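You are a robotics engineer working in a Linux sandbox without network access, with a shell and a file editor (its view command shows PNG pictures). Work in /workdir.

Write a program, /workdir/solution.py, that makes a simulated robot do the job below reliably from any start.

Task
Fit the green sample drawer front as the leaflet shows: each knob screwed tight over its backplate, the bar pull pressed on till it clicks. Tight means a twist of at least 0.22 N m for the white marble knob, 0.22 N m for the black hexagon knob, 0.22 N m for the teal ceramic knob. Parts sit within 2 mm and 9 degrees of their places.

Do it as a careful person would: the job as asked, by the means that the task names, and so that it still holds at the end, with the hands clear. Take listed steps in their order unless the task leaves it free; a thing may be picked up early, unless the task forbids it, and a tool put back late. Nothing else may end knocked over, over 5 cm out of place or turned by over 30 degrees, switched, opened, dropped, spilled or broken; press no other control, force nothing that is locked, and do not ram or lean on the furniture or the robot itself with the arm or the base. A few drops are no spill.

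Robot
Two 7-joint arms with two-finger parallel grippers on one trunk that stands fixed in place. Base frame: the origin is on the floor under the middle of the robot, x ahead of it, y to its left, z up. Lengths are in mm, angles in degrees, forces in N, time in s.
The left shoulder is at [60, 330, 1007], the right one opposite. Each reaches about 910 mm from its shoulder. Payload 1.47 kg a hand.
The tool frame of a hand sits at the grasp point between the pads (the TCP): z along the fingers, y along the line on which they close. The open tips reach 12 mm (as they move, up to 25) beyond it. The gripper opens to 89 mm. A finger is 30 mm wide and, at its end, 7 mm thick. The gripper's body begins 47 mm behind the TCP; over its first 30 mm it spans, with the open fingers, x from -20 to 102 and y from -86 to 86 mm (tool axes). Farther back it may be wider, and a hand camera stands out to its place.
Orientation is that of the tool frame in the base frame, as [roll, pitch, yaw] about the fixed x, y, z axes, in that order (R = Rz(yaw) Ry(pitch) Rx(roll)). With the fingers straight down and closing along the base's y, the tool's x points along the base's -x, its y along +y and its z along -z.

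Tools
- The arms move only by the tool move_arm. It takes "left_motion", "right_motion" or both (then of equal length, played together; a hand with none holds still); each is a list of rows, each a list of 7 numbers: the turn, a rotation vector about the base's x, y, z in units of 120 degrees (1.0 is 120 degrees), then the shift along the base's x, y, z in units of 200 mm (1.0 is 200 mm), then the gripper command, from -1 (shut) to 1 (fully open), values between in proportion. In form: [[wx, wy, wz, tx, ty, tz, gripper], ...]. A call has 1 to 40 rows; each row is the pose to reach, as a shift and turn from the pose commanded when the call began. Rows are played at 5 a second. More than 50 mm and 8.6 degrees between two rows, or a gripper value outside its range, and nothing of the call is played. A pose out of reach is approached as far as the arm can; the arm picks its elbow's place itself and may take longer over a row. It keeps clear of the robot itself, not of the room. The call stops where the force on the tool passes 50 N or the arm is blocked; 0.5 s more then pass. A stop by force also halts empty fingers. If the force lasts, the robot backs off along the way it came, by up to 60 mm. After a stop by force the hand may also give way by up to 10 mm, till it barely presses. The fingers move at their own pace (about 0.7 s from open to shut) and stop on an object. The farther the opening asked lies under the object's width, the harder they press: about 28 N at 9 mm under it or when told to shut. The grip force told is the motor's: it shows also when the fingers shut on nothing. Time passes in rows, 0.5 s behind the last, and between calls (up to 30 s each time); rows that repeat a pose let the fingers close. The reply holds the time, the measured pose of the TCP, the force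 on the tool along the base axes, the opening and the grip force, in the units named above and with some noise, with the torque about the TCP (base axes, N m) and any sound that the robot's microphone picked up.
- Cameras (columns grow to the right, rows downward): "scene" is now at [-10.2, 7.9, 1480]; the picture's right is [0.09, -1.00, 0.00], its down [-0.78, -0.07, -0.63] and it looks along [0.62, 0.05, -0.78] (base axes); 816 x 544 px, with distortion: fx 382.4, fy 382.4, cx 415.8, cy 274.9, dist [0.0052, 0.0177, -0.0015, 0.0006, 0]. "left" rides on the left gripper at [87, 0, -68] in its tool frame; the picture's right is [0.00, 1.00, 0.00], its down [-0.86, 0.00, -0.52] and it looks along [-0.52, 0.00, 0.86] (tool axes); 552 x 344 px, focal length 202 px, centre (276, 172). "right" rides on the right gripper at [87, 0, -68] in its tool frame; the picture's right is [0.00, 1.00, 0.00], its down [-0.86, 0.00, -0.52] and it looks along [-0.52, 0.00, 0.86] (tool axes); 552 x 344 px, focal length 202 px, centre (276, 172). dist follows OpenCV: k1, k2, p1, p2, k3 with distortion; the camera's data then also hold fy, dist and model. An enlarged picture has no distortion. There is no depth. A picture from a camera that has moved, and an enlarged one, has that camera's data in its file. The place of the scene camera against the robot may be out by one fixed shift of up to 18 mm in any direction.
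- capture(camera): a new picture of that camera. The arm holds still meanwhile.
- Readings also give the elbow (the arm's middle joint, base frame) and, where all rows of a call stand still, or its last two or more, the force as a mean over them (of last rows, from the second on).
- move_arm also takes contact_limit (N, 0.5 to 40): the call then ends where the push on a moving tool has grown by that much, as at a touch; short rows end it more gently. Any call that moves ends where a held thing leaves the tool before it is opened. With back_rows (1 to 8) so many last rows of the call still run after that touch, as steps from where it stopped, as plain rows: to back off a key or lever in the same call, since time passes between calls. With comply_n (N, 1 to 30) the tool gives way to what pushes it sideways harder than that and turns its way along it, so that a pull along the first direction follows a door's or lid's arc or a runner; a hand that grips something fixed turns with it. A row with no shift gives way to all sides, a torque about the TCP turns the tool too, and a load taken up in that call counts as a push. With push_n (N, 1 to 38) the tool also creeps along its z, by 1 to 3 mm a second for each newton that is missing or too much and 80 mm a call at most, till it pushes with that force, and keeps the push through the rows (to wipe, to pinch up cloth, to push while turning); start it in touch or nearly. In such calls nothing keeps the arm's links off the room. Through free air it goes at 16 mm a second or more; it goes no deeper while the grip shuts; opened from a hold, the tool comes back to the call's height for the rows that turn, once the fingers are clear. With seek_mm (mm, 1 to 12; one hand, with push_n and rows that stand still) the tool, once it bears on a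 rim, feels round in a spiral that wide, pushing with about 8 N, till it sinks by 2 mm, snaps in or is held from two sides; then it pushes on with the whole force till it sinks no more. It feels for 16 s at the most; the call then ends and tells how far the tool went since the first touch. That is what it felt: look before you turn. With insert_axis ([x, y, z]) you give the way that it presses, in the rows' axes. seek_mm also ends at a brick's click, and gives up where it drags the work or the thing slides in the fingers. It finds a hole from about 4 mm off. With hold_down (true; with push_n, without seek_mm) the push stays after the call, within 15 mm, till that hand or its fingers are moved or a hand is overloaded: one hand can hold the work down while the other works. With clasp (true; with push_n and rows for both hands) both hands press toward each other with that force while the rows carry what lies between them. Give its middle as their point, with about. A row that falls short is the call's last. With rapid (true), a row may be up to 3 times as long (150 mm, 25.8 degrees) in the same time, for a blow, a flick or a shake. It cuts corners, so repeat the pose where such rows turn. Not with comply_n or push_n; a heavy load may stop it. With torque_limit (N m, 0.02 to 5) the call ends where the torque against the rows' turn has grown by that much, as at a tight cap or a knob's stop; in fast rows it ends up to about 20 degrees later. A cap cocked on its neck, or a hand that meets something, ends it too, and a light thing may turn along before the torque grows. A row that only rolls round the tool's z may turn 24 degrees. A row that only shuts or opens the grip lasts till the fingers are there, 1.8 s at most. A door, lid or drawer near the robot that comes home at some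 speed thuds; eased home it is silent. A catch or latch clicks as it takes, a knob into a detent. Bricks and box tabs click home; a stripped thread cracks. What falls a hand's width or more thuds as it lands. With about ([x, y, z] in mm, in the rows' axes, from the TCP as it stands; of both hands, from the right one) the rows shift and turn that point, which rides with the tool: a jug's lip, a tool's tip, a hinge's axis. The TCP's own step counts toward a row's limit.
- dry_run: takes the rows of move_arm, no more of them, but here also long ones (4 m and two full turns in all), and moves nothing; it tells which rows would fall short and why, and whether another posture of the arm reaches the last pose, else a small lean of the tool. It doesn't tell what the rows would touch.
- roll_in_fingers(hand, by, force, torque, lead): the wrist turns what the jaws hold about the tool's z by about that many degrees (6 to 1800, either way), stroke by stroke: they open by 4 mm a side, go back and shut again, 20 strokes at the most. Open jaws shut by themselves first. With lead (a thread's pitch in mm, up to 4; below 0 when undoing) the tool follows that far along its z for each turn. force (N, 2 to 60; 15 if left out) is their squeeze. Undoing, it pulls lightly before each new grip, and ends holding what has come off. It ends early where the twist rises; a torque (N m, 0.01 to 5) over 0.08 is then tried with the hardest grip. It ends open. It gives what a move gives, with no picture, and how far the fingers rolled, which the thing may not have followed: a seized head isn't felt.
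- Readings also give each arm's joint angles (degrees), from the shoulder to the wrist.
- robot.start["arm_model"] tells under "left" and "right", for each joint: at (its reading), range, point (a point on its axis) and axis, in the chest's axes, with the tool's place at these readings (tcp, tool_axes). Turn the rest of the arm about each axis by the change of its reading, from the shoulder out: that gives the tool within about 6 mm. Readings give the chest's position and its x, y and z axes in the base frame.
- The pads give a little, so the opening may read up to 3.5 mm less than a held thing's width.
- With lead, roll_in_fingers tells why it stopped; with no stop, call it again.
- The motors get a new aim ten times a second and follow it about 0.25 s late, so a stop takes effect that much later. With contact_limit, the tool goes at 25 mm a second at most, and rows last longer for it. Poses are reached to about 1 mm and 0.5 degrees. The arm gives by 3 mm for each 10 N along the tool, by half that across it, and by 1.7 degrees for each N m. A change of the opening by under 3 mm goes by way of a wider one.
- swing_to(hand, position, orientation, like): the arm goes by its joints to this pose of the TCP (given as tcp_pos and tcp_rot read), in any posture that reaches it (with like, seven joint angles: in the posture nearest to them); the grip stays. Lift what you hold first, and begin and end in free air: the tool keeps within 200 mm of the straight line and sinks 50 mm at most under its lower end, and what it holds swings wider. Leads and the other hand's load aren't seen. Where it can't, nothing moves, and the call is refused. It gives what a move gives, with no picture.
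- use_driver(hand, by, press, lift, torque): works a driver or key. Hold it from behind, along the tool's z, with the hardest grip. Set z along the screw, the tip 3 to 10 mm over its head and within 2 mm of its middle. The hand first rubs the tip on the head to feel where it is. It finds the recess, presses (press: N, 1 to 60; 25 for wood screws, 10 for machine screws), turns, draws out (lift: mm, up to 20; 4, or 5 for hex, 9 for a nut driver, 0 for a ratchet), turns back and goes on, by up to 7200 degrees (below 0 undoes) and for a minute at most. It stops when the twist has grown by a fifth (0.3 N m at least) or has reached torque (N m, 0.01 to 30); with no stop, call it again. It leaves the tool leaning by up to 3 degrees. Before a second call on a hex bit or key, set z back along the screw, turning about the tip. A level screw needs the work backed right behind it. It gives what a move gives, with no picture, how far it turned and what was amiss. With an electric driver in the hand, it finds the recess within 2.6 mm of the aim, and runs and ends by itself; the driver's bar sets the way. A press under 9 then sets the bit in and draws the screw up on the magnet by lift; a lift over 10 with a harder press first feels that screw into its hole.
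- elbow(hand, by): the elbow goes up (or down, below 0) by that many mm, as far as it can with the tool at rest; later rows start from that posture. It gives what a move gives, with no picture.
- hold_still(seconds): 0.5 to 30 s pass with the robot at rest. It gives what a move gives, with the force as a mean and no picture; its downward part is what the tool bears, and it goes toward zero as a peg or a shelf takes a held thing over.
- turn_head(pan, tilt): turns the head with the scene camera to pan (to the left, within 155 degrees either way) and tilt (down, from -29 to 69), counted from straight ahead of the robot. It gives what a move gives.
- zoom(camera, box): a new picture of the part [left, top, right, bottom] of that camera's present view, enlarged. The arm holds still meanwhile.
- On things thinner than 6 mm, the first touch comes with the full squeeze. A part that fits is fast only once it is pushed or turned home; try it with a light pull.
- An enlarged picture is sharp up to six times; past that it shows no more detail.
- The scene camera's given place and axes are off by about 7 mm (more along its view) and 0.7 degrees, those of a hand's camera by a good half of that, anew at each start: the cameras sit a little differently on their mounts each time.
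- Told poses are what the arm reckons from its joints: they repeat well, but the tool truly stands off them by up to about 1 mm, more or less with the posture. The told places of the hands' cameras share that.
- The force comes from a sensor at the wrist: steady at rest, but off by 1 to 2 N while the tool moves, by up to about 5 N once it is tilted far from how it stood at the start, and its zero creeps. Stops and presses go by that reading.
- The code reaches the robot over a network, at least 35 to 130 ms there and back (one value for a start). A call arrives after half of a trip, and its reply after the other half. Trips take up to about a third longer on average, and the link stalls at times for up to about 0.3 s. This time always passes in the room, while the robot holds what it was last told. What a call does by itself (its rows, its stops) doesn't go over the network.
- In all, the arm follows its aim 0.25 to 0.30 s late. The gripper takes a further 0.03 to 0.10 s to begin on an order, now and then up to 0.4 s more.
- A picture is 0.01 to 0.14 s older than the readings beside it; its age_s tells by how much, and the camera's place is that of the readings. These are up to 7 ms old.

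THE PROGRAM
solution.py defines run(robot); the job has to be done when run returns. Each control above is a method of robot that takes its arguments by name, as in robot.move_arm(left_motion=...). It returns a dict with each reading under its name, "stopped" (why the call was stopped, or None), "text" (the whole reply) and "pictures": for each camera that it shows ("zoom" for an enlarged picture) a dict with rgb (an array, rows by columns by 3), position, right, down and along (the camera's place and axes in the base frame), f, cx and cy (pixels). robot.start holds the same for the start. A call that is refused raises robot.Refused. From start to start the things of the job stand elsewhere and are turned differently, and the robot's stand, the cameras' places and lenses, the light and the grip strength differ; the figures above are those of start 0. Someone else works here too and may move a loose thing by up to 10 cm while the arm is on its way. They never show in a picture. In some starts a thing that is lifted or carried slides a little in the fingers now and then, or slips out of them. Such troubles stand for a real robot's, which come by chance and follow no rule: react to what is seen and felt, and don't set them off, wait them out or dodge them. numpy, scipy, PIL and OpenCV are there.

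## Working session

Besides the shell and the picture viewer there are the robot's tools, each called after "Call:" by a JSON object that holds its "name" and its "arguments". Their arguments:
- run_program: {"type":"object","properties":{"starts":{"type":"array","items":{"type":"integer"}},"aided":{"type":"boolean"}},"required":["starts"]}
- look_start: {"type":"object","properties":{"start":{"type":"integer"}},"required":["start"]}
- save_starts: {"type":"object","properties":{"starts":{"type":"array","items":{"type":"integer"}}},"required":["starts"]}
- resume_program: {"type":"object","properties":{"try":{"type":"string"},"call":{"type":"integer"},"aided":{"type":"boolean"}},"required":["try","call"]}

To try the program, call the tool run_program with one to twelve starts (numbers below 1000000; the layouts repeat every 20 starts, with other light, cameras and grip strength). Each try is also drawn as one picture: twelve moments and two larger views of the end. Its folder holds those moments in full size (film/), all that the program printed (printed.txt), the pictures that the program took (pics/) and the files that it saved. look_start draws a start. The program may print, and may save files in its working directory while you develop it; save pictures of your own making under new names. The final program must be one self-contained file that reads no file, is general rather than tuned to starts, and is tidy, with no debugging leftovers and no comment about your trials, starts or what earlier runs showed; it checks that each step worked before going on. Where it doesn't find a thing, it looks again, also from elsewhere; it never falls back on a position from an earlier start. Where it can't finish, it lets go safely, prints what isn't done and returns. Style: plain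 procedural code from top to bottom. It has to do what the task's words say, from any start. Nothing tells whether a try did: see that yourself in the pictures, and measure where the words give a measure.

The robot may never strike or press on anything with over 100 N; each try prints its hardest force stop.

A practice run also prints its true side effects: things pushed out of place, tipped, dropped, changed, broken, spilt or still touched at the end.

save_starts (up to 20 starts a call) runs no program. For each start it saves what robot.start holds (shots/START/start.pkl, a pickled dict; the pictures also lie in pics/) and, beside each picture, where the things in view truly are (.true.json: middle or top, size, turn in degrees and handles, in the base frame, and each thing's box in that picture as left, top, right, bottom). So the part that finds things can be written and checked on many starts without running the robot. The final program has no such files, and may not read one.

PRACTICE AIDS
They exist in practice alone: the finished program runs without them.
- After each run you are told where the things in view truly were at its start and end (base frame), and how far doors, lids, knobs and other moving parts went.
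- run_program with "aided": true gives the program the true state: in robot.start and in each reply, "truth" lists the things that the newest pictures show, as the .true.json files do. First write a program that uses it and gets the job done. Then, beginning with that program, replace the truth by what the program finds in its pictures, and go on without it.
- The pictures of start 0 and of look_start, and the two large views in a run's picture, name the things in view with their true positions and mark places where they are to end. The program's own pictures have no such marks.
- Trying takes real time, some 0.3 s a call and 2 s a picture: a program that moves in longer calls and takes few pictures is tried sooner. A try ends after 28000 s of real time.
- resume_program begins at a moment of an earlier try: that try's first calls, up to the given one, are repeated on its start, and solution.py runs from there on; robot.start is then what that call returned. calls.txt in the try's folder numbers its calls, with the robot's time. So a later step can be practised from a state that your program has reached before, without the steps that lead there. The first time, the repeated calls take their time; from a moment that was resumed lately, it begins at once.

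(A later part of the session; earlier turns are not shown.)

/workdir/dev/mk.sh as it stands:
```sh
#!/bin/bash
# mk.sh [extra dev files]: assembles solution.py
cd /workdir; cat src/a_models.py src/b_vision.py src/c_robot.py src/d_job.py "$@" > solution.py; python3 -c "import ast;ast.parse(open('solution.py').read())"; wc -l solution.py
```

```bash
cd /workdir && head -c 29000 src/d_job.py
```

```text
# ---------------------------------------------------------------- planning a hold

def seat_of(job, hand, name):
    return job['front'][hand] @ PARTS[name]['seat']


def make_hold(grip, hand, lean=0, share=1, slide=0):
    """A grip taken by one hand, with that hand's pose in the part's frame. The hand may lean, reach
    only a share of the depth and stand off the middle."""
    tool = grip['frame'] @ turn(y=lean) @ shift(slide, 0, tip_length(grip['width']) - share * grip['depth'])
    cost = (wrap(lean, 180) / 35) ** 2 + 5 * (1 - share) + abs(slide) / 4 + 3 * (grip['width'] > 60)
    return dict(grip, hand=hand, lean=lean, tool=tool, cost=cost + 3 * ('fit' not in grip['uses']),
                shape=hand_shape(grip['width'], open_width(grip['width'])))


def possible_holds(name, pose):
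    """All holds on a part as it lies that an arm could take, the easiest first."""
    found = []
    for grip, lean in itertools.product(PARTS[name]['grips'], range(-180, 180, 5)):
        if (pose @ grip['frame'] @ turn(y=lean))[2, 2] > 0.7:
            for hand, share, slide in itertools.product(SIDES, (1, 0.55, 0.2), (0, -6, 6, -12, 12)):
                hold = make_hold(grip, hand, lean, share, slide)
                found.append(dict(hold, cost=hold['cost'] + strain(hand, shift(z=30) @ pose @ hold['tool'])))
    return sorted((hold for hold in found if hold['cost'] < np.inf), key=lambda hold: hold['cost'])


def hold_is_clear(name, pose, hold, heights):
    """Whether the open fingers come down round a part without meeting it or anything else."""
    if clearance(heights, pose @ hold['tool'], hold['shape']) < -0.3:
        return False
    fingers = apply(hold['tool'], hand_shape(*[open_width(hold['width'])] * 2))
    return all((fingers @ faces[:, :3].T + faces[:, 3]).max(1).min() > 1 for faces in PARTS[name]['faces'])


def seat_places(job, name, hold, heights):
    """The hand's poses that put a part, held in this way, into its seat, with their costs."""
    part, hand, places = PARTS[name], hold['hand'], []
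    seat = seat_of(job, hand, name) @ turn(z=THREAD_EXTRA_TURN * (part['kind'] == 'knob'))
    for yaw in range(0, 360, part['period'] or 30):
        place = seat @ turn(z=yaw) @ hold['tool']
        if clearance(heights, place, hold['shape']) > -2:
            cost = max(strain(hand, shift(*offset, 15) @ place) for offset in ((0, 0), (seat - place)[:2, 3]))
            places.append((cost + abs(wrap(yaw_of(place) - yaw_of(job['poses'][name] @ hold['tool']))) / 90, place))
    return places


def free_spots(job, name, heights):
    """Level spots where a part can be put down for a new hold, with their costs."""
    part, front = PARTS[name], job['front']['scene']
    fitters = [hand for hand in SIDES if strain(hand, seat_of(job, hand, name) @ shift(z=55)) < np.inf]
    spots = []
    for x, y in itertools.product((-25, -45, -145), range(-140, 141, 20)):
        spot = front @ shift(x, y, 0 if abs(x) < FRONT[0] else -FRONT_HEIGHT)
        footprint = apply(spot, filled((-30, 30), (-part['radius'] - 12, part['radius'] + 12), (0, 0), 5))
        cost = min([strain(hand, spot @ shift(z=90)) for hand in fitters], default=np.inf)
        if cost < np.inf and abs(height_at(heights, footprint) - spot[2, 3]).max() < 1:
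            distance = np.linalg.norm((spot - front @ part['seat'])[:2, 3])
            spots.append((cost + distance / 200 + 2 * (abs(x) > FRONT[0]), spot))
    return sorted(spots, key=lambda spot: spot[0])


def spare_places(job, name, hold, heights, spots):
    """The hand's poses that put a part upright on one of the free spots, with their costs."""
    places = []
    for (cost, spot), yaw in itertools.product(spots, (0, -40, 40, -90, 90)):
        pose = shift(*spot[:3, 3]) @ turn(z=yaw - yaw_of(hold['frame']))
        place = pose @ hold['tool']
        cost += strain(hold['hand'], shift(z=30) @ place)
        if cost < np.inf and clearance(heights, place, hold['shape']) > -1 and steadiness(heights, name, pose) == 1:
            places.append((cost + 10 * count_near(job['setbacks'], place), place))
    return places


def second_holds(name, hold):
    """The holds that the other hand can take on a part beside this one."""
    first = cKDTree(apply(hold['tool'], hold['shape']))
    seconds = [make_hold(grip, other_hand(hold['hand']), share=share)
               for grip in PARTS[name]['grips'] for share in (1, 0.55) if 'fit' in grip['uses']]
    return [second for second in seconds if
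            (first.query(apply(second['tool'], second['shape']))[0] > 7 + second['shape'][:, 2].clip(0) / 6).all()]


def strain_at_meeting(hand, pose):
    """How awkward a pose is where the hands meet: the wrist belongs on its own side or on top, the
    camera on top or away from the robot."""
    wrist, camera = pose[:3, 2] @ (0, 0.75 * SIDES[hand], 0.6), pose[:3, 0] @ (0.7, 0, 0.7)
    return 12 * (1 - wrist) - camera if wrist > 0.45 and camera > 0.4 else np.inf


def meeting_places(job, name, hold, heights):
    """The hand's poses in the air in which the other hand can take a part over, with their costs."""
    seconds, hand, places = second_holds(name, hold), hold['hand'], []
    for height, lean, spin in itertools.product((105, 130, 160), (85, 65), (0, 45, 90)):
        place = shift(MEETING_X, 0, job['table'] + height) @ turn(z=-90 * SIDES[hand])
        place = place @ turn(y=-lean) @ turn(z=spin * SIDES[hand])
        cost = strain_at_meeting(hand, place) + height / 30 + 3 * count_near(job['setbacks'], place)
        if clearance(heights, place, hold['shape']) > 20:
            places.append((cost + best_second(seconds, place @ inverse(hold['tool']), heights, 20)[0], place))
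    return places


def best_second(seconds, pose, heights, margin):
    """The cost of the easiest of these holds on a part in the air, and that hold."""
    costs = [hold['cost'] + strain_at_meeting(hold['hand'], pose @ hold['tool']) for hold in seconds]
    return cheapest((cost, hold) for cost, hold in zip(costs, seconds)
                    if cost < np.inf and clearance(heights, pose @ hold['tool'], hold['shape']) > margin)


def suits(hold, goal):
    """Whether a hold is of any use for taking a part to this goal."""
    if goal == 'seat':
        return 'fit' in hold['uses'] and hold['lean'] == 0
    if goal == 'spot':
        return -71 < hold['lean'] < 37 and apply(hold['tool'], hold['shape'])[:, 2].min() > -1
    return 'pass' in hold['uses'] and abs(hold['lean']) > 37


def make_plan(job, name):
    """Chooses a hold and the goal to which it takes the part: its seat if that can be done, else a
    free spot, else, for a toppled part, the other hand. None if nothing can be done."""
    pose, roomy, tight = job['poses'][name], relief(job, 7, name), relief(job, 2, name)
    holds_by_cost, spots = possible_holds(name, pose), free_spots(job, name, tight)
    goals = dict(seat=seat_places, spot=functools.partial(spare_places, spots=spots), hand=meeting_places)
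    for goal, heights in itertools.product(goals, (roomy, tight)):
        avoided = list(job['setbacks'])
        usable = (hold for hold in holds_by_cost if suits(hold, goal) and hold_is_clear(name, pose, hold, heights)
                  and not count_near(avoided, pose @ hold['tool']))
        plans = (dict(hold, goal=goal, place=place, cost=hold['cost'] + cost)
                 for hold in itertools.islice(usable, 300)
                 for cost, place in sorted(goals[goal](job, name, hold, tight), key=lambda place: place[0])[:2]
                 if cost < np.inf)
        while batch := sorted(itertools.islice(plans, 8), key=lambda plan: plan['cost']):
            for plan in batch:
                stations = [shift(z=z) @ pose @ plan['tool'] for z in (35, 0, 35)]
                stations += [shift(z=z) @ plan['place'] for z in (20, 0) if goal != 'hand']
                use_hand(job, plan['hand'])
                if can_follow(job, plan['hand'], stations):
                    return plan
                avoided.append(pose @ plan['tool'])
    return None


# ---------------------------------------------------------------- taking and putting down

def drag_clear(job, name):
    """Drags a part that offers no hold toward open ground, with the shut fingertips on top of it.
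    Directions that were tried before count against a drag. If there is none, all holds are allowed
    again, and the next look is from elsewhere."""
    part, pose = PARTS[name], job['poses'][name]
    heights, crowding = relief(job, 2, name), relief(job, 25, name)
    points, centre = apply(pose, part_shape(name)), middle(part, pose)
    top = shift(*centre[:2], points[np.hypot(*(points - centre)[:, :2].T) < 15, 2].max())
    drags = []
    for direction in range(0, 360, 15):
        steps = [turn(z=direction) @ shift(length) @ turn(z=-direction) for length in (0, 15, 30, 45, 60)]
        before, after = (abs(apply(inverse(job['front']['scene']) @ step, centre)[:2]) for step in steps[::4])
        if (after > np.maximum(before, WORK_AREA)).any():
            continue
        climb = -min(0, *(clearance(heights, step @ pose, part_shape(name)) for step in steps[1:]))
        ground = np.minimum(height_at(crowding, apply(steps[-1], points)) - points[:, 2].min(), 30).clip(0).mean()
        repeats = sum(max(0, 1 - abs(wrap(direction - other)) / 60) for other in job['drags'])
        for hand, yaw, lean in itertools.product(SIDES, range(-90, 91, 30), (0, -20, -40)):
            start = top @ turn(z=yaw) @ turn(y=lean) @ shift(14 * bool(lean), 0, tip_length(0))
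            cost = climb + ground / 3 + 15 * repeats + (strain(hand, start) + strain(hand, steps[-1] @ start)) / 4
            if cost < np.inf and all(clearance(heights, step @ start, hand_shape(0, 0)) > -1 for step in steps):
                drags.append((cost, (hand, start, direction, steps[-1])))
    if not drags:
        job['setbacks'] = [hand_pose(job, hand) for hand in SIDES]
        return
    hand, start, direction, step = cheapest(drags)[1]
    job['drags'].append(direction)
    use_hand(job, hand)
    set_fingers(job, hand, 0)
    travel(job, hand, shift(z=apply(pose, part['corners'])[:, 2].max() - top[2, 3] + 8) @ start)
    if move(job, hand, shift(z=-12) @ start, 2, contact_limit=3):
        move(job, hand, step @ hand_pose(job, hand), 3, push_n=5, contact_limit=14)
    rise(job, hand, LOOK_HEIGHT)


def close_on(job, name, hold, pose):
    """Moves the open fingers round a part and shuts them. False if they meet something on the way
    or close on nothing."""
    hand, target = hold['hand'], pose @ hold['tool']
    move(job, hand, target, 4, contact_limit=5)
    if np.linalg.norm((hand_pose(job, hand) - target)[:3, 3]) > 2.5:
        return False
    set_fingers(job, hand, 0)
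    if abs(job['readings'][hand + '_opening'] - hold['width'] + 1) > 4:
        set_fingers(job, hand, open_width(hold['width']))
        return False
    held = inverse(hand_pose(job, hand)) @ pose
    job['held'][hand] = name, shift(y=inverse(hold['tool'])[1, 3] - held[1, 3]) @ held
    return True


def take(job, name, plan):
    """Comes down on a part that lies on the table and takes hold of it. False if that fails."""
    hand, pose = plan['hand'], job['poses'][name]
    target, seen_from = pose @ plan['tool'], hand_pose(job, hand)
    above = apply(pose, PARTS[name]['corners'])[:, 2].max() + 6 - apply(target, plan['shape'])[:, 2].min()
    set_fingers(job, hand, open_width(plan['width']))
    if travel(job, hand, shift(z=above) @ target) and close_on(job, name, plan, pose):
        job['misleading'][name], job['drags'] = [], []
        return True
    rise(job, hand, LOOK_HEIGHT)
    job['setbacks'] += [target, seen_from]
    return False


def let_go(job, hand):
    """Opens the fingers, notes where the part then is and lifts the hand clear of it."""
    name, held = job['held'].pop(hand)
    job['poses'][name] = hand_pose(job, hand) @ held
    set_fingers(job, hand, open_width(max(job['readings'][hand + '_opening'], 14)))
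    rise(job, hand, LOOK_HEIGHT)


def set_down(job, hand):
    """Lowers a part where the hand happens to be until it touches, and lets go of it."""
    if holds(job, hand):
        pose = hand_pose(job, hand)
        move(job, hand, shift(z=job['table'] - pose[2, 3]) @ pose, 3, contact_limit=3)
    let_go(job, hand)


def put_down(job, name, hold, place):
    """Carries a part until the hand has this pose, and sets it down gently. False if it is lost on
    the way or the hand doesn't get there."""
    hand, pose = hold['hand'], place @ inverse(hold['tool'])
    if not (holds(job, hand) and travel(job, hand, shift(z=12) @ place)):
        job['setbacks'] += [place] * holds(job, hand)
        set_down(job, hand)
        return False
    look_in_hand(job, hand)
    held = job['held'][hand][1]
    if abs(hold['lean']) < 55:
        place = pose @ inverse(held)
    sunk = apply(pose, part_shape(name))[:, 2].min() - apply(place @ held, part_shape(name))[:, 2].min()
    move(job, hand, shift(z=sunk + 5) @ place, 10)
    move(job, hand, shift(z=sunk - 2.5) @ place, 1.2, contact_limit=3)
    kept = holds(job, hand)
    let_go(job, hand)
    return kept


def put_aside(job, name, hold):
    """Puts a part that is in the hand down on a free spot. False if it doesn't get there."""
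    heights = relief(job, 2, name)
    _, place = cheapest(spare_places(job, name, hold, heights, free_spots(job, name, heights)))
    if place is None:
        set_down(job, hold['hand'])
        return False
    return put_down(job, name, hold, place)


def righted(hand, pose):
    """The pose with the fingers down, on its own side, from which a hand tips into one at the meeting."""
    tip = turn(x=np.degrees(np.arctan2(pose[1, 2], pose[2, 2])))
    return shift(pose[0, 3], 280 * SIDES[hand], pose[2, 3]) @ tip @ shift(*-pose[:3, 3]) @ pose


def tip_into(job, hand, pose):
    return travel(job, hand, righted(hand, pose)) and travel(job, hand, pose)


def tip_back(job, hand):
    if tilt_of(hand_pose(job, hand)) > 45:
        travel(job, hand, righted(hand, hand_pose(job, hand)))


def take_over(job, name, hold):
    """Has the other hand take hold of a part that is held out to it. Returns its hold, or None."""
    giver, taker = hold['hand'], other_hand(hold['hand'])
    look_in_hand(job, giver)
    pose = hand_pose(job, giver) @ job['held'][giver][1]
    _, second = best_second(second_holds(name, hold), pose, relief(job, 2, name), 5)
    if second:
        set_fingers(job, taker, open_width(second['width']))
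        if tip_into(job, taker, pose @ second['tool'] @ shift(z=STAND_OFF)) and close_on(job, name, second, pose):
            return second
    return None


def hand_over(job, name, plan):
    """Passes a toppled part to the other hand, which puts it down upright. If that hand gets no
    hold, the part goes back to where it lay. Returns whether it is known where the part is."""
    second = tip_into(job, plan['hand'], plan['place']) and take_over(job, name, plan)
    keeper = (second or plan)['hand']
    empty = other_hand(keeper)
    if job['held'].pop(empty, None):
        set_fingers(job, empty, open_width(plan['width']))
    move(job, empty, hand_pose(job, empty) @ shift(z=STAND_OFF), 10)
    tip_back(job, empty)
    park(job, empty)
    tip_back(job, keeper)
    if second:
        return put_aside(job, name, second)
    job['setbacks'] += [plan['place']] * holds(job, keeper)
    return put_down(job, name, plan, job['poses'][name] @ plan['tool'])


# ---------------------------------------------------------------- fitting

def foot_height(job, hand):
    """How high the foot of the held part is over the drawer front, or the fingertips if they are lower."""
    tool = inverse(job['front'][hand]) @ hand_pose(job, hand)
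    return min((tool @ job['held'][hand][1])[2, 3], tool[2, 3] - tip_length(job['readings'][hand + '_opening']))


def line_up(job, hand, pose):
    """Brings the held part to a pose, as closely as the arm can."""
    target = pose @ inverse(job['held'][hand][1])
    for _ in range(2):
        move(job, hand, target, 10)
        if np.linalg.norm((hand_pose(job, hand) - target)[:2, 3]) < 0.6:
            break


def insert(job, name, plan):
    """Carries a part over its stud or pins and lowers it onto them. False if it doesn't go on."""
    hand, kind = plan['hand'], PARTS[name]['kind']
    on_face = plan['place'] @ inverse(plan['tool']) @ shift(z=-PARTS[name]['seat'][2, 3])
    on_front = inverse(job['front'][hand]) @ on_face
    top = PIN_HEIGHT if kind == 'bar' else STUD_HEIGHT
    bottom = {'plate': 0, 'knob': PARTS[name]['seat'][2, 3] + THREAD_LENGTH, 'bar': 1}[kind]
    if not travel(job, hand, on_face @ shift(z=STUD_HEIGHT + 7) @ inverse(job['held'][hand][1])):
        return False
    for attempt in range(3):
        follow_front(job, hand)
        if kind == 'knob' and plate_has_moved(job, hand, name):
            return False
        look_in_hand(job, hand)
        line_up(job, hand, job['front'][hand] @ on_front @ shift(z=top + 3))
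        move(job, hand, shift(z=bottom - 3 - foot_height(job, hand)) @ hand_pose(job, hand), 1.5, contact_limit=6)
        if holds(job, hand):
            stand(job, hand, 5, push_n=5)
        if attempt and holds(job, hand) and foot_height(job, hand) > bottom + 2:
            stand(job, hand, 5, push_n=8, seek_mm=4)
        if not holds(job, hand):
            return False
        if foot_height(job, hand) < bottom + 2:
            return True
        rise(job, hand, top + 10 - foot_height(job, hand))
    return False


def in_seat(job, hand, name, slack=1.0):
    """Whether a part sits in its place, as the hand's camera sees it; None if it can't be made out.
    slack widens the limits."""
    part, seat = PARTS[name], seat_of(job, hand, name)
    view = zoom_view(job, hand, middle(part, seat), part['radius'] + 15)
    starts = [seat @ turn(z=yaw) for yaw in range(0, part['period'] or 1, 15)] + [job['poses'][name]]
    play = (2, 2, 3, 1, 1, 15) if part['kind'] == 'knob' else (3, 3, 4, 8, 8, 8)
    score, pose = best_of(refine(view, part, start, play) for start in starts)
    if score < CLEAR:
        return None
    job['poses'][name] = pose
    gap, tilt, yaw = (offset / slack for offset in offsets(part, pose, seat))
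    down = abs(gap[2]) < (2.2 if part['kind'] == 'plate' else 3.5) and tilt < 5
    return bool(down and np.hypot(*gap[:2]) < 3.5 and (abs(yaw) < 7 or part['kind'] == 'knob'))


def confirm_seat(job, hand, name):
    """Looks whether a part that was let go sits in its place; if not, also from two other sides."""
    set_fingers(job, hand, FULL_OPENING)
    over = hand_pose(job, hand)
    for yaw in (0, 35, -35):
        if yaw:
            travel(job, hand, over @ turn(z=yaw) @ shift(-15, 0, 10))
        follow_front(job, hand)
        if in_seat(job, hand, name):
            return True
    return False


def plate_has_moved(job, hand, knob):
    """Looks at the backplate under a knob that is about to go on, and notes if it needs fitting anew."""
    plate = next(name for name, part in PARTS.items()
                 if part['kind'] == 'plate' and part['seat'][1, 3] == PARTS[knob]['seat'][1, 3])
    if in_seat(job, hand, plate, slack=1.6) is False:
        job['fitted'].remove(plate)
    return plate not in job['fitted']


def screw_tight(job, name, plan):
    """Turns a knob that sits on its stud until the twist reaches the tightening torque. The thread
    is started before the fingers first open."""
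    hand = plan['hand']
    job['poses'][name] = hand_pose(job, hand) @ job['held'].pop(hand)[1]
    axis = shift(*job['poses'][name][:3, 3])
    stroke = [axis @ turn(z=-angle) @ inverse(axis) @ hand_pose(job, hand) for angle in range(6, 61, 6)]
    call(job, 'move_arm', **rows_for(job, hand, stroke), torque_limit=0.15)
    set_fingers(job, hand, plan['width'] + 12)
    follow_front(job, hand)
    seat = seat_of(job, hand, name)
    pad_height = make_hold(plan, hand)['tool'][2, 3]
    for turned in range(0, int(360 * (THREAD_LENGTH / THREAD_LEAD + 4)), 840):
        left_to_go = max(THREAD_LENGTH - THREAD_LEAD * turned / 360, 0)
        yaw = yaw_of(hand_pose(job, hand))
        move(job, hand, shift(*apply(seat, (0, 0, left_to_go + pad_height))) @ turn(z=yaw), 5, contact_limit=8)
        stopped = call(job, 'roll_in_fingers', hand=hand, by=840, lead=THREAD_LEAD, torque=TIGHTENING_TORQUE)['stopped']
        if stopped:
            break
    set_fingers(job, hand, open_width(plan['width']))
    rise(job, hand, LOOK_HEIGHT)
    return 'rose to the torque' in str(stopped)


def press_home(job, name, plan):
    """Presses the bar pull on until it clicks, and tries it with a light pull. If it isn't fast
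    then, it is pressed harder with the fingertips, and has to be tried again."""
    hand, start = plan['hand'], hand_pose(job, plan['hand'])
    stand(job, hand, 8, push_n=15)
    fast = move(job, hand, shift(z=15) @ hand_pose(job, hand), 0.7, contact_limit=5) and holds(job, hand)
    if not fast:
        move(job, hand, shift(z=-2) @ start, 1.5, contact_limit=6)
    let_go(job, hand)
    if not fast:
        top = plan['place'] @ inverse(plan['tool']) @ shift(z=PARTS[name]['height'] + tip_length(0))
        top[:3, :3] = plan['place'][:3, :3]
        set_fingers(job, hand, 0)
        move(job, hand, shift(z=PIN_HEIGHT + 5) @ top, 15, contact_limit=5)
        move(job, hand, shift(z=-3) @ top, 1.5, contact_limit=5)
        if hand_pose(job, hand)[2, 3] < top[2, 3] + PIN_HEIGHT - 3:
            stand(job, hand, 8, push_n=28)
        rise(job, hand, LOOK_HEIGHT)
    return bool(fast)


def fasten(job, name, plan):
    """Makes a part that is on its stud or pins fast, lets go of it and checks its seat."""
    kind = PARTS[name]['kind']
    if kind == 'plate':
        let_go(job, plan['hand'])
    fast = kind == 'plate' or (screw_tight if kind == 'knob' else press_home)(job, name, plan)
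    return confirm_seat(job, plan['hand'], name) and fast


def advance(job, name):
    """Takes a part one step on: into its place, or onto a free spot where it needs another hold or
    the other hand. Returns whether it is still known where the part is."""
    part, hands = PARTS[name], list(SIDES)
    for _ in range(2):
        hand = look_at(job, hands, name)
        plan = hand and make_plan(job, name)
        if plan is None or plan['hand'] == hand:
            break
        hands = [plan['hand']]
    if hand and plan is None:
        drag_clear(job, name)
    if plan is None or not take(job, name, plan):
        return False
    if plan['goal'] == 'hand':
        return hand_over(job, name, plan)
    if plan['goal'] == 'spot':
        return put_down(job, name, plan, plan['place'])
    is_on = part['kind'] != 'plate' and alike(part, job['poses'][name], seat_of(job, hand, name), 8, 181)
    if not (is_on or insert(job, name, plan)):
        return put_aside(job, name, plan)
    if fasten(job, name, plan):
        job['fitted'].append(name)
        job['setbacks'].clear()
        print('Fitted:', name)
    return True


def free_hands(job):
    for hand in list(job['held']):
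        set_down(job, hand)
    for hand in SIDES:
        park(job, hand)


def fit_parts(job):
    """Fits the parts in the leaflet's order. One that is lost or was moved is looked for again."""
    tries, known = dict.fromkeys(PARTS, 0), True
    while still_to_fit(job):
        name = still_to_fit(job)[0]
        tries[name] += 1
        if tries[name] > MOST_TRIES:
            raise Unfinished(f'the {name} would not go into its place')
        if not known or name not in job['poses']:
            locate(job, name)
        try:
            known = advance(job, name)
        except job['robot'].Refused:
            job['setbacks'] += [hand_pose(job, hand) for hand in SIDES]
            known = False
            free_hands(job)


def run(robot):
    job = dict(robot=robot, readings=dict(robot.start), opening=dict.fromkeys(SIDES, FULL_OPENING),
               cameras={}, front={}, table=None, leaflet=None, rack=None, poses={}, held={}, fitted=[],
               postures={}, setbacks=[], drags=[], misleading={name: [] for name in PARTS})
    try:
        for hand in SIDES:
            swing_home(job, hand)
        view = find_front(job)
        for hand in SIDES:
            calibrate_hand(job, hand)
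        calibrate_head(job, view, job['front']['right'])
        survey(job)
        fit_parts(job)
    except (Unfinished, robot.Refused) as trouble:
        print('Stopped:', trouble)
        print('Not done:', ', '.join(still_to_fit(job)))
    if job['table'] is not None:
        free_hands(job)
```

```bash
cd /workdir && tail -c +29001 src/d_job.py; cat dev/trace.py; cat dev/x5.py
```

```text
# ======== development tracing (not part of the final program)
import time as _time, pickle as _pickle, os as _os
np.set_printoptions(precision=1, suppress=True, linewidth=200)
_T = {}
_OFF = {'round brass backplate': 90, 'stepped nickel backplate': 90, 'copper octagon backplate': 90, 'black hexagon knob': 30, 'bar pull': 90}
_D = open('detail.txt', 'w')
def _say(s, quiet=False):
    if not quiet: print(s, flush=True)
    _D.write(s + '\n'); _D.flush()
def _true(name, pose):
    t = _T.get('brass bar pull' if name == 'bar pull' else name)
    if t is None or pose is None: return ''
    p = PARTS[name]
    return 'err %s tilt %.1f/%s yaw %.1f' % (middle(p, pose) - [*t['centre'][:2], sum(t['foot_top_z']) / 2], tilt_of(pose), t['tilt'], wrap(yaw_of(pose) - t['yaw'] - _OFF.get(name, 0), p['period']) if p['period'] else 0)
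def _wrap(fn, show):
    f = globals()[fn]
    def g(*a, **k):
        t0 = _time.process_time(); r = f(*a, **k)
        s = show(r, *a, **k)
        if s is not None: _say('[%4.0f %4.1f] %s %s' % (_J['job']['readings']['time'], _time.process_time() - t0, fn, s))
        return r
    globals()[fn] = g
_J = {}
_call = call
def call(job, control, **a):
    _J['job'] = job
    try: r = _call(job, control, **a)
    except job['robot'].Refused as e: _say('   REFUSED %s %s' % (control, e)); raise
    if r.get('truth') and control in ('zoom', 'capture'):
        for t in r['truth']: _T[t['name']] = t
    h = a.get('hand') or ('left' if 'left_motion' in a else 'right' if 'right_motion' in a else None)
    if h: _say('      . %.1f %s %s E%s J%s %s pos %s rot %s F %s open %s %s %s' % (r['time'], control[:4], h[0], np.array(r[h + '_elbow']).round().astype(int), np.array(r[h + '_joint angles']).round().astype(int), {k: len(v) if 'motion' in k else v for k, v in a.items() if k != 'hand'}, r[h + '_tcp_pos'], r[h + '_tcp_rot'], r[h + '_force'], r[h + '_opening'], (r['stopped'] or '')[:130], (r.get('heard') or '') + (' SHORT ' + str(r[h + '_joint angles']) if 'short' in r['text'] else '')), True)
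    if control == 'roll_in_fingers': _say('   roll %s %s %s %s' % (r.get('fingers rolled'), r['stopped'], r[h + '_tcp_pos'], r.get('heard')))
    elif r.get('heard') or (r['stopped'] and 'contact_limit' not in a) or 'push_n' in a: _say('   ! %s %s %s %s' % (control, (r['stopped'] or '')[:130], r.get('heard'), {k: v for k, v in a.items() if 'motion' not in k}))
    return r
_SC = []
_refine = refine
def refine(*a, **k):
    r = _refine(*a, **k); _SC.append(round(float(r[0]), 2)); return r
def _sc():
    s = max(_SC, default=0); _SC.clear(); return s
def _pl(p):
    if p is None: return 'NONE'
    return '%s goal=%s lean %d w %s cost %.1f place %s yaw %.0f tilt %.0f' % (p['hand'], p['goal'], p['lean'], p['width'], p['cost'], p['place'][:3, 3], yaw_of(p['place']), tilt_of(p['place']))
_wrap('calibrate_hand', lambda r, j, h: '%s %s yaw %.2f mount %s' % (h, j['front'][h][:3, 3], yaw_of(j['front'][h]), j['cameras'][h]['mount'][:3, 3]))
_wrap('survey', lambda r, j: str(_sc()) + ' lf %s rack %s ' % (None if j['leaflet'] is None else '%s %.0f' % (j['leaflet'][:2, 3].round(), yaw_of(j['leaflet'])), j['rack'] is not None) + ' | '.join('%s %s t%.0f' % (n[:3], p[:3, 3].round().astype(int), tilt_of(p)) for n, p in j['poses'].items() if n not in j['fitted']))
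_wrap('sweep', lambda r, j, name: '%s %s' % (name, j['poses'].get(name, np.zeros((4, 4)))[:3, 3]))
_wrap('look_at', lambda r, j, h, n: '%s %s %.2f %s %s' % (n[:6], r, _sc(), j['poses'][n][:3, 3], _true(n, j['poses'][n])))
_wrap('make_plan', lambda r, j, n: _pl(r))
_wrap('drag_clear', lambda r, j, n: str(j['drags']))
_wrap('take', lambda r, j, n, p: None if r else 'False')
def _board():
    return next((t for n, t in _T.items() if 'drawer front' in n), None)
_fit_border = fit_border
def fit_border(views, a, play, *rest):
    r = _fit_border(views, a, play, *rest)
    if play[0] == 0.4:
        t = _board(); b = r[0] if r else a
        _say('   follow %s %.2f%s err %s' % ((b - a)[:3, 3], yaw_of(b) - yaw_of(a), ' NOFIT' * (r is None), t and '%s %.2f' % (b[:2, 3] - t['centre'][:2], wrap(yaw_of(b) - t['yaw'], 90))))
    return r
def _held(j, h):
    n, H = j['held'][h]; return '%s %s' % (H[:3, 3], _true(n, hand_pose(j, h) @ H))
_wrap('look_in_hand', lambda r, j, h: '%s %.2f %s' % (r, _sc(), _held(j, h)))
_wrap('hand_over', lambda r, j, n, p: str(r))
_wrap('set_down', lambda r, j, h: h)
_wrap('swing_home', lambda r, j, h: h if j['table'] else None)
_wrap('close_on', lambda r, j, n, h, p: '%s %s w %s open %s miss %s' % (r, h['hand'], h['width'], j['readings'][h['hand'] + '_opening'], (hand_pose(j, h['hand']) - p @ h['tool'])[:3, 3]))
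_wrap('put_down', lambda r, j, n, h, p: '%s %s' % (r, j['poses'][n][:3, 3]))
_wrap('insert', lambda r, j, n, p: '%s foot %.1f open %s' % (r, foot_height(j, p['hand']), j['readings'][p['hand'] + '_opening']))
_wrap('in_seat', lambda r, j, h, n, slack=1: '%s %s %.2f off %s tilt %.1f yaw %.1f; %s' % (n[:6], r, _sc(), *offsets(PARTS[n], j['poses'][n], seat_of(j, h, n)), _true(n, j['poses'][n])))
_wrap('press_home', lambda r, j, n, p: str(r))
_wrap('travel', lambda r, j, h, t: None if r else 'FAILED %s at %s for %s open %s' % (h, hand_pose(j, h)[:3, 3], t[:3, 3], j['readings'][h + '_opening']))
_wrap('can_follow', lambda r, j, h, s: None if r else _say('refused %s %s yaw %.0f tilt %.0f -> %s yaw %.0f tilt %.0f' % (h, s[1][:3, 3], yaw_of(s[1]), tilt_of(s[1]), s[-1][:3, 3], yaw_of(s[-1]), tilt_of(s[-1])), True))
_advance = advance
def advance(job, name):
    slim = {k: v for k, v in job.items() if k not in ('robot', 'readings', 'cameras')}
    slim['cameras'] = {c: dict(v, image=np.zeros(v['image'].shape[:2] + (0,)), covered=None) for c, v in job['cameras'].items()}
    _pickle.dump(slim, open('job_%07.1f.pkl' % job['readings']['time'], 'wb'))
    return _advance(job, name)
def _restore(robot):
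    """the job as it was saved at the moment from which a try is resumed"""
    import glob
    f = max(f for f in glob.glob('/workdir/runs/%s/job_*.pkl' % _RESUME) if float(f[-11:-4]) <= robot.start['time'] + 0.3)
    job = dict(_pickle.load(open(f, 'rb')), robot=robot, readings=dict(robot.start)); _J['job'] = job
    job['readings'].update(robot.start)
    job.setdefault('drags', [])
    if 'postures' not in job:
        job['postures'] = {}
        for h in SIDES: swing_home(job, h)
    return job
_run = run
def run(robot):
    _run(robot); print(' ' * 2500 + '\nEND', _J['job']['fitted'].__len__(), _J['job']['readings']['time'])

_RESUME = '022_start30'
def run(robot):
    job = _restore(robot); name = 'stepped nickel backplate'
    known = True
    for k in range(9):
        if not known: locate(job, name)
        known = advance(job, name)
        if name in job['fitted']: break
    free_hands(job)
    print(' ' * 2500)
```

```bash
cd /workdir && cp -r src /tmp/src_025 && dev/mk.sh dev/trace.py
```

```text
1691 solution.py
```

Call:
{"name": "run_program", "arguments": {"starts": [44,45,46,47,48,49,50,51,52,53,54,55], "aided": true}}

```text
start 44: the program ran to its end; ended at 965 s after 350 calls; force stops 0; side effects: none; picture: runs/025_start44/film.png
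truly, at the start (base frame, mm): round brass backplate middle [660.0, 353.0, 757.0], turned -90.0 degrees; stepped nickel backplate middle [664.0, 495.0, 757.0], turned -91.0 degrees; copper octagon backplate middle [661.0, 430.0, 757.0], turned -91.0 degrees; white marble knob middle [718.0, -241.0, 755.0], turned -156.0 degrees; black hexagon knob middle [588.0, -397.0, 756.0], turned -62.0 degrees; teal ceramic knob middle [574.0, -192.0, 756.0], turned -123.0 degrees; brass bar pull middle [483.0, -101.0, 756.0], turned -77.0 degrees
truly, at the end (base frame, mm): round brass backplate middle [648.0, 214.0, 766.0], turned -89.0 degrees; stepped nickel backplate middle [647.0, 100.0, 766.0], turned -90.0 degrees; copper octagon backplate middle [648.0, -16.0, 766.0], turned -90.0 degrees; white marble knob middle [647.0, 214.0, 784.0], turned 1.0 degrees; black hexagon knob middle [647.0, 99.0, 785.0], turned -25.0 degrees; teal ceramic knob middle [647.0, -16.0, 785.0], turned -152.0 degrees; brass bar pull middle [566.0, 99.0, 781.0], turned -90.0 degrees
                                                                                                                                                                                                                                                                                                                                                                                                                                                                                                                                                                                                                                                                                                                                                                                                                                                                                                                                                                                                                                                                                                                                                                                                                                                                                                                                                                 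                                                                                                                                                                                                                                                                                                                                                                                                                                                                                                                                                                                                                                                                                                                                                                                                                                                                                                                                                                                                                                                                                                                                                                                                                      
END 7 964.8

start 45: the program ran to its end; ended at 887 s after 295 calls; force stops 0; side effects: none; picture: runs/025_start45/film.png
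truly, at the start (base frame, mm): round brass backplate middle [610.0, 303.0, 757.0], turned -90.0 degrees; stepped nickel backplate middle [611.0, 444.0, 757.0], turned -94.0 degrees; copper octagon backplate middle [610.0, 375.0, 757.0], turned -90.0 degrees; white marble knob middle [528.0, -338.0, 755.0], turned -79.0 degrees; black hexagon knob middle [749.0, -349.0, 756.0], turned -3.0 degrees; teal ceramic knob middle [617.0, -252.0, 756.0], turned -112.0 degrees; brass bar pull middle [406.0, -200.0, 756.0], turned -79.0 degrees; sample drawer front middle [565.0, 50.0, 761.0], turned -90.0 degrees; leaflet middle [832.0, 47.0, 873.0], turned -94.0 degrees
truly, at the end (base frame, mm): round brass backplate middle [597.0, 165.0, 766.0], turned -92.0 degrees; stepped nickel backplate middle [597.0, 50.0, 766.0], turned -90.0 degrees; copper octagon backplate middle [597.0, -65.0, 766.0], turned -90.0 degrees; white marble knob middle [597.0, 165.0, 784.0], turned -72.0 degrees; black hexagon knob middle [597.0, 50.0, 785.0], turned -32.0 degrees; teal ceramic knob middle [597.0, -65.0, 785.0], turned -135.0 degrees; brass bar pull middle [516.0, 50.0, 781.0], turned -90.0 degrees
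                                                                                                                                                                                                                                                                                                                                                                                                                                                                                                                                                                                                                                                                                                                                                                                                                                                                                                                                                                                                                                                                                                                                                                                                                                                                                                                                                                                                                                                                                                                                                                                                                                                                                                                                                                                                                                                                                                                                                                                                                                                                                                                                                                                                                                                                                                                                                                                                                                                                                                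                                                                                       
END 7 887.4

start 46: the program ran to its end; ended at 881 s after 310 calls; force stops 0; side effects: none; picture: runs/025_start46/film.png
truly, at the start (base frame, mm): round brass backplate middle [660.0, 253.0, 757.0], turned -90.0 degrees; stepped nickel backplate middle [664.0, 391.0, 757.0], turned -92.0 degrees; copper octagon backplate middle [660.0, 325.0, 757.0], turned -90.0 degrees; white marble knob middle [656.0, -322.0, 755.0], turned -117.0 degrees; black hexagon knob middle [584.0, -390.0, 756.0], turned -123.0 degrees; teal ceramic knob middle [694.0, -235.0, 756.0], turned 116.0 degrees; brass bar pull middle [444.0, -233.0, 756.0], turned -129.0 degrees; sample drawer front middle [615.0, 0.0, 761.0], turned -90.0 degrees
truly, at the end (base frame, mm): round brass backplate middle [649.0, 114.0, 766.0], turned -91.0 degrees; stepped nickel backplate middle [649.0, -1.0, 766.0], turned -90.0 degrees; copper octagon backplate middle [649.0, -115.0, 766.0], turned -90.0 degrees; white marble knob middle [649.0, 115.0, 784.0], turned -96.0 degrees; black hexagon knob middle [649.0, 0.0, 785.0], turned -150.0 degrees; teal ceramic knob middle [649.0, -115.0, 785.0], turned 93.0 degrees; brass bar pull middle [568.0, 0.0, 781.0], turned -90.0 degrees
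                                                                                                                                                                                                                                                                                                                                                                                                                                                                                                                                                                                                                                                                                                                                                                                                                                                                                                                                                                                                                                                                                                                                                                                                                                                                                                                                                                                                                                                                                                                                                                                                                                                                                                                                                                                                                                                                                                                                                                                                                                                                                                                                                                                                                                                                                                                                                                                                                                                                                                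                                                                                       
END 7 881.1

start 47: the program ran to its end; ended at 991 s after 381 calls; force stops 0; side effects: none; picture: runs/025_start47/film.png
truly, at the start (base frame, mm): round brass backplate middle [660.0, 303.0, 757.0], turned -90.0 degrees; stepped nickel backplate middle [660.0, 443.0, 757.0], turned -89.0 degrees; copper octagon backplate middle [660.0, 375.0, 757.0], turned -90.0 degrees; white marble knob middle [755.0, -171.0, 755.0], turned -79.0 degrees; black hexagon knob middle [566.0, -270.0, 756.0], turned 82.0 degrees; teal ceramic knob middle [774.0, -105.0, 756.0], turned -96.0 degrees; brass bar pull middle [519.0, -207.0, 756.0], turned 173.0 degrees; sample drawer front middle [615.0, 50.0, 761.0], turned -90.0 degrees
truly, at the end (base frame, mm): round brass backplate middle [648.0, 164.0, 766.0], turned -90.0 degrees; stepped nickel backplate middle [648.0, 50.0, 766.0], turned -90.0 degrees; copper octagon backplate middle [648.0, -65.0, 766.0], turned -90.0 degrees; white marble knob middle [648.0, 165.0, 784.0], turned -78.0 degrees; black hexagon knob middle [647.0, 50.0, 785.0], turned 30.0 degrees; teal ceramic knob middle [647.0, -65.0, 785.0], turned -97.0 degrees; brass bar pull middle [566.0, 50.0, 781.0], turned 90.0 degrees
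                                                                                                                                                                                                                                                                                                                                                                                                                                                                                                                                                                                                                                                                                                                                                                                                                                                                                                                                                                                                                                                                                                                                                                                                                                                                                                                                                                                                                                                                                                                                                                                                                                                                                                                                                                                                                                                                                                                                                                                                                                                                                                                                                                                                                                                                                                                                                                                                                                                                                                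                                                                                       
END 7 991.4

start 48: the program ran to its end; ended at 945 s after 327 calls; force stops 0; side effects: none; picture: runs/025_start48/film.png
truly, at the start (base frame, mm): round brass backplate middle [660.0, 353.0, 757.0], turned -90.0 degrees; stepped nickel backplate middle [659.0, 502.0, 757.0], turned -91.0 degrees; copper octagon backplate middle [660.0, 425.0, 757.0], turned -90.0 degrees; white marble knob middle [773.0, -198.0, 755.0], turned -69.0 degrees; black hexagon knob middle [577.0, -394.0, 756.0], turned 145.0 degrees; teal ceramic knob middle [647.0, -191.0, 756.0], turned -80.0 degrees; brass bar pull middle [494.0, -148.0, 756.0], turned -46.0 degrees; sample drawer front middle [615.0, 100.0, 761.0], turned -90.0 degrees
truly, at the end (base frame, mm): round brass backplate middle [647.0, 214.0, 766.0], turned -90.0 degrees; stepped nickel backplate middle [648.0, 99.0, 766.0], turned -90.0 degrees; copper octagon backplate middle [647.0, -16.0, 766.0], turned -91.0 degrees; white marble knob middle [647.0, 214.0, 784.0], turned -73.0 degrees; black hexagon knob middle [647.0, 99.0, 785.0], turned -149.0 degrees; teal ceramic knob middle [647.0, -16.0, 785.0], turned -116.0 degrees; brass bar pull middle [566.0, 99.0, 781.0], turned -90.0 degrees
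                                                                                                                                                                                                                                                                                                                                                                                                                                                                                                                                                                                                                                                                                                                                                                                                                                                                                                                                                                                                                                                                                                                                                                                                                                                                                                                                                                                                                                                                                                                                                                                                                                                                                                                                                                                                                                                                                                                                                                                                                                                                                                                                                                                                                                                                                                                                                                                                                                                                                                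                                                                                       
END 7 944.5

start 49: the program ran to its end; ended at 964 s after 354 calls; force stops 0; side effects: none; picture: runs/025_start49/film.png
truly, at the start (base frame, mm): round brass backplate middle [660.0, 353.0, 757.0], turned -90.0 degrees; stepped nickel backplate middle [655.0, 495.0, 757.0], turned -77.0 degrees; copper octagon backplate middle [660.0, 425.0, 757.0], turned -90.0 degrees; white marble knob middle [753.0, -238.0, 755.0], turned -61.0 degrees; black hexagon knob middle [750.0, -331.0, 756.0], turned -118.0 degrees; teal ceramic knob middle [769.0, -52.0, 756.0], turned 49.0 degrees; brass bar pull middle [567.0, -214.0, 756.0], turned -56.0 degrees; sample drawer front middle [615.0, 100.0, 761.0], turned -90.0 degrees
truly, at the end (base frame, mm): round brass backplate middle [648.0, 215.0, 766.0], turned -88.0 degrees; stepped nickel backplate middle [648.0, 101.0, 766.0], turned -90.0 degrees; copper octagon backplate middle [648.0, -15.0, 766.0], turned -90.0 degrees; white marble knob middle [648.0, 216.0, 784.0], turned -57.0 degrees; black hexagon knob middle [648.0, 101.0, 785.0], turned -91.0 degrees; teal ceramic knob middle [648.0, -14.0, 785.0], turned 57.0 degrees; brass bar pull middle [567.0, 100.0, 781.0], turned 90.0 degrees
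                                                                                                                                                                                                                                                                                                                                                                                                                                                                                                                                                                                                                                                                                                                                                                                                                                                                                                                                                                                                                                                                                                                                                                                                                                                                                                                                                                                                                                                                                                                                                                                                                                                                                                                                                                                                                                                                                                                                                                                                                                                                                                                                                                                                                                                                                                                                                                                                                                                                                                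                                                                                       
END 7 964.3

start 50: the program ran to its end; ended at 1030 s after 368 calls; force stops 0; side effects: none; picture: runs/025_start50/film.png
truly, at the start (base frame, mm): round brass backplate middle [660.0, 353.0, 757.0], turned -90.0 degrees; stepped nickel backplate middle [652.0, 504.0, 757.0], turned -92.0 degrees; copper octagon backplate middle [660.0, 425.0, 757.0], turned -90.0 degrees; white marble knob middle [781.0, -185.0, 755.0], turned -117.0 degrees; black hexagon knob middle [579.0, -255.0, 756.0], turned 52.0 degrees; teal ceramic knob middle [652.0, -205.0, 756.0], turned 37.0 degrees; brass bar pull middle [467.0, -236.0, 756.0], turned 54.0 degrees
truly, at the end (base frame, mm): round brass backplate middle [649.0, 214.0, 766.0], turned -90.0 degrees; stepped nickel backplate middle [649.0, 99.0, 766.0], turned -90.0 degrees; copper octagon backplate middle [649.0, -16.0, 766.0], turned -90.0 degrees; white marble knob middle [649.0, 214.0, 784.0], turned -114.0 degrees; black hexagon knob middle [649.0, 99.0, 785.0], turned 32.0 degrees; teal ceramic knob middle [649.0, -16.0, 785.0], turned 13.0 degrees; brass bar pull middle [568.0, 99.0, 781.0], turned 90.0 degrees
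                                                                                                                                                                                                                                                                                                                                                                                                                                                                                                                                                                                                                                                                                                                                                                                                                                                                                                                                                                                                                                                                                                                                                                                                                                                                                                                                                                                                                                                                                                                                                                                                                                                                                                                                                                                                                                                                                                                                                                                                                                                                                                                                                                                                                                                                                                                                                                                                                                                                                                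                                                                                      
END 7 1029.8

start 51: the program ran to its end; ended at 922 s after 320 calls; force stops 0; side effects: none; picture: runs/025_start51/film.png
truly, at the start (base frame, mm): round brass backplate middle [710.0, 253.0, 757.0], turned -90.0 degrees; stepped nickel backplate middle [712.0, 401.0, 757.0], turned -87.0 degrees; copper octagon backplate middle [710.0, 325.0, 757.0], turned -90.0 degrees; white marble knob middle [808.0, -352.0, 755.0], turned -107.0 degrees; black hexagon knob middle [628.0, -294.0, 756.0], turned -121.0 degrees; teal ceramic knob middle [775.0, -245.0, 756.0], turned -128.0 degrees; brass bar pull middle [508.0, -278.0, 756.0], turned -25.0 degrees; sample drawer front middle [665.0, 0.0, 761.0], turned -90.0 degrees
truly, at the end (base frame, mm): round brass backplate middle [699.0, 114.0, 766.0], turned -90.0 degrees; stepped nickel backplate middle [698.0, 0.0, 766.0], turned -90.0 degrees; copper octagon backplate middle [698.0, -115.0, 766.0], turned 180.0 degrees; white marble knob middle [698.0, 115.0, 784.0], turned -91.0 degrees; black hexagon knob middle [698.0, 0.0, 785.0], turned -151.0 degrees; teal ceramic knob middle [698.0, -115.0, 785.0], turned -156.0 degrees; brass bar pull middle [617.0, 0.0, 781.0], turned 90.0 degrees
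                                                                                                                                                                                                                                                                                                                                                                                                                                                                                                                                                                                                                                                                                                                                                                                                                                                                                                                                                                                                                                                                                                                                                                                                                                                                                                                                                                                                                                                                                                                                                                                                                                                                                                                                                                                                                                                                                                                                                                                                                                                                                                                                                                                                                                                                                                                                                                                                                                                                                                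                                                                                       
END 7 921.8

start 52: the program ran to its end; ended at 917 s after 334 calls; force stops 0; side effects: none; picture: runs/025_start52/film.png
truly, at the start (base frame, mm): round brass backplate middle [612.0, 404.0, 757.0], turned -92.0 degrees; stepped nickel backplate middle [613.0, 552.0, 757.0], turned -90.0 degrees; copper octagon backplate middle [610.0, 475.0, 757.0], turned -90.0 degrees; white marble knob middle [765.0, -62.0, 755.0], turned -128.0 degrees; black hexagon knob middle [582.0, -329.0, 756.0], turned 129.0 degrees; teal ceramic knob middle [654.0, -134.0, 756.0], turned -79.0 degrees; brass bar pull middle [467.0, -178.0, 756.0], turned -58.0 degrees; sample drawer front middle [565.0, 150.0, 761.0], turned -90.0 degrees
truly, at the end (base frame, mm): round brass backplate middle [597.0, 266.0, 766.0], turned -89.0 degrees; stepped nickel backplate middle [598.0, 151.0, 766.0], turned -90.0 degrees; copper octagon backplate middle [598.0, 36.0, 766.0], turned -90.0 degrees; white marble knob middle [597.0, 265.0, 784.0], turned -126.0 degrees; black hexagon knob middle [598.0, 150.0, 785.0], turned 152.0 degrees; teal ceramic knob middle [598.0, 35.0, 785.0], turned -102.0 degrees; brass bar pull middle [517.0, 150.0, 781.0], turned -90.0 degrees
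                                                                                                                                                                                                                                                                                                                                                                                                                                                                                                                                                                                                                                                                                                                                                                                                                                                                                                                                                                                                                                                                                                                                                                                                                                                                                                                                                                                                                                                                                                                                                                                                                                                                                                                                                                                                                                                                                                                                                                                                                                                                                                                                                                                                                                                                                                                                                                                                                                                                                                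                                                                                       
END 7 916.9

start 53: the program ran to its end; ended at 1012 s after 366 calls; force stops 0; side effects: none; picture: runs/025_start53/film.png
truly, at the start (base frame, mm): round brass backplate middle [610.0, 303.0, 757.0], turned -90.0 degrees; stepped nickel backplate middle [610.0, 447.0, 757.0], turned -90.0 degrees; copper octagon backplate middle [610.0, 375.0, 757.0], turned -90.0 degrees; white marble knob middle [695.0, -178.0, 755.0], turned 9.0 degrees; black hexagon knob middle [564.0, -382.0, 756.0], turned -76.0 degrees; teal ceramic knob middle [517.0, -227.0, 756.0], turned -98.0 degrees; brass bar pull middle [440.0, -250.0, 756.0], turned -106.0 degrees; sample drawer front middle [565.0, 50.0, 761.0], turned -90.0 degrees
truly, at the end (base frame, mm): round brass backplate middle [599.0, 165.0, 766.0], turned -90.0 degrees; stepped nickel backplate middle [599.0, 50.0, 766.0], turned -90.0 degrees; copper octagon backplate middle [599.0, -65.0, 766.0], turned -90.0 degrees; white marble knob middle [599.0, 165.0, 784.0], turned 12.0 degrees; black hexagon knob middle [599.0, 50.0, 785.0], turned -92.0 degrees; teal ceramic knob middle [599.0, -65.0, 785.0], turned 161.0 degrees; brass bar pull middle [518.0, 50.0, 781.0], turned -90.0 degrees
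                                                                                                                                                                                                                                                                                                                                                                                                                                                                                                                                                                                                                                                                                                                                                                                                                                                                                                                                                                                                                                                                                                                                                                                                                                                                                                                                                                                                                                                                                                                                                                                                                                                                                                                                                                                                                                                                                                                                                                                                                                                                                                                                                                                                                                                                                                                                                                                                                                                                                                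                                                                                      
END 7 1011.7

start 54: the program ran to its end; ended at 934 s after 328 calls; force stops 0; side effects: none; picture: runs/025_start54/film.png
truly, at the start (base frame, mm): round brass backplate middle [660.0, 303.0, 757.0], turned -90.0 degrees; stepped nickel backplate middle [660.0, 448.0, 757.0], turned -89.0 degrees; copper octagon backplate middle [660.0, 375.0, 757.0], turned -90.0 degrees; white marble knob middle [593.0, -207.0, 755.0], turned -113.0 degrees; black hexagon knob middle [752.0, -274.0, 756.0], turned -163.0 degrees; teal ceramic knob middle [665.0, -253.0, 756.0], turned -177.0 degrees; brass bar pull middle [499.0, -230.0, 756.0], turned -113.0 degrees; sample drawer front middle [615.0, 50.0, 761.0], turned -90.0 degrees
truly, at the end (base frame, mm): round brass backplate middle [649.0, 165.0, 766.0], turned -89.0 degrees; stepped nickel backplate middle [649.0, 50.0, 766.0], turned -90.0 degrees; copper octagon backplate middle [649.0, -64.0, 766.0], turned -90.0 degrees; white marble knob middle [649.0, 165.0, 784.0], turned -19.0 degrees; black hexagon knob middle [649.0, 50.0, 785.0], turned 149.0 degrees; teal ceramic knob middle [649.0, -65.0, 785.0], turned 162.0 degrees; brass bar pull middle [568.0, 50.0, 781.0], turned -90.0 degrees
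                                                                                                                                                                                                                                                                                                                                                                                                                                                                                                                                                                                                                                                                                                                                                                                                                                                                                                                                                                                                                                                                                                                                                                                                                                                                                                                                                                                                                                                                                                                                                                                                                                                                                                                                                                                                                                                                                                                                                                                                                                                                                                                                                                                                                                                                                                                                                                                                                                                                                                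                                                                                       
END 7 933.8

start 55: the program ran to its end; ended at 935 s after 311 calls; force stops 0; side effects: none; picture: runs/025_start55/film.png
truly, at the start (base frame, mm): round brass backplate middle [610.0, 303.0, 757.0], turned -90.0 degrees; stepped nickel backplate middle [599.0, 445.0, 757.0], turned -84.0 degrees; copper octagon backplate middle [610.0, 375.0, 757.0], turned -90.0 degrees; white marble knob middle [632.0, -289.0, 755.0], turned -86.0 degrees; black hexagon knob middle [535.0, -346.0, 756.0], turned -64.0 degrees; teal ceramic knob middle [753.0, -152.0, 756.0], turned -148.0 degrees; brass bar pull middle [450.0, -234.0, 756.0], turned -92.0 degrees; sample drawer front middle [565.0, 50.0, 761.0], turned -90.0 degrees
truly, at the end (base frame, mm): round brass backplate middle [598.0, 164.0, 766.0], turned -89.0 degrees; stepped nickel backplate middle [598.0, 49.0, 766.0], turned -90.0 degrees; copper octagon backplate middle [599.0, -66.0, 766.0], turned -90.0 degrees; white marble knob middle [598.0, 164.0, 784.0], turned -53.0 degrees; black hexagon knob middle [598.0, 49.0, 785.0], turned -91.0 degrees; teal ceramic knob middle [598.0, -66.0, 785.0], turned -173.0 degrees; brass bar pull middle [517.0, 49.0, 781.0], turned -90.0 degrees
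                                                                                                                                                                                                                                                                                                                                                                                                                                                                                                                                                                                                                                                                                                                                                                                                                                                                                                                                                                                                                                                                                                                                                                                                                                                                                                                                                                                                                                                                                                                                                                                                                                                                                                                                                                                                                                                                                                                                                                                                                                                                                                                                                                                                                                                                                                                                                                                                                                                                                                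                                                                                       
END 7 934.9
```

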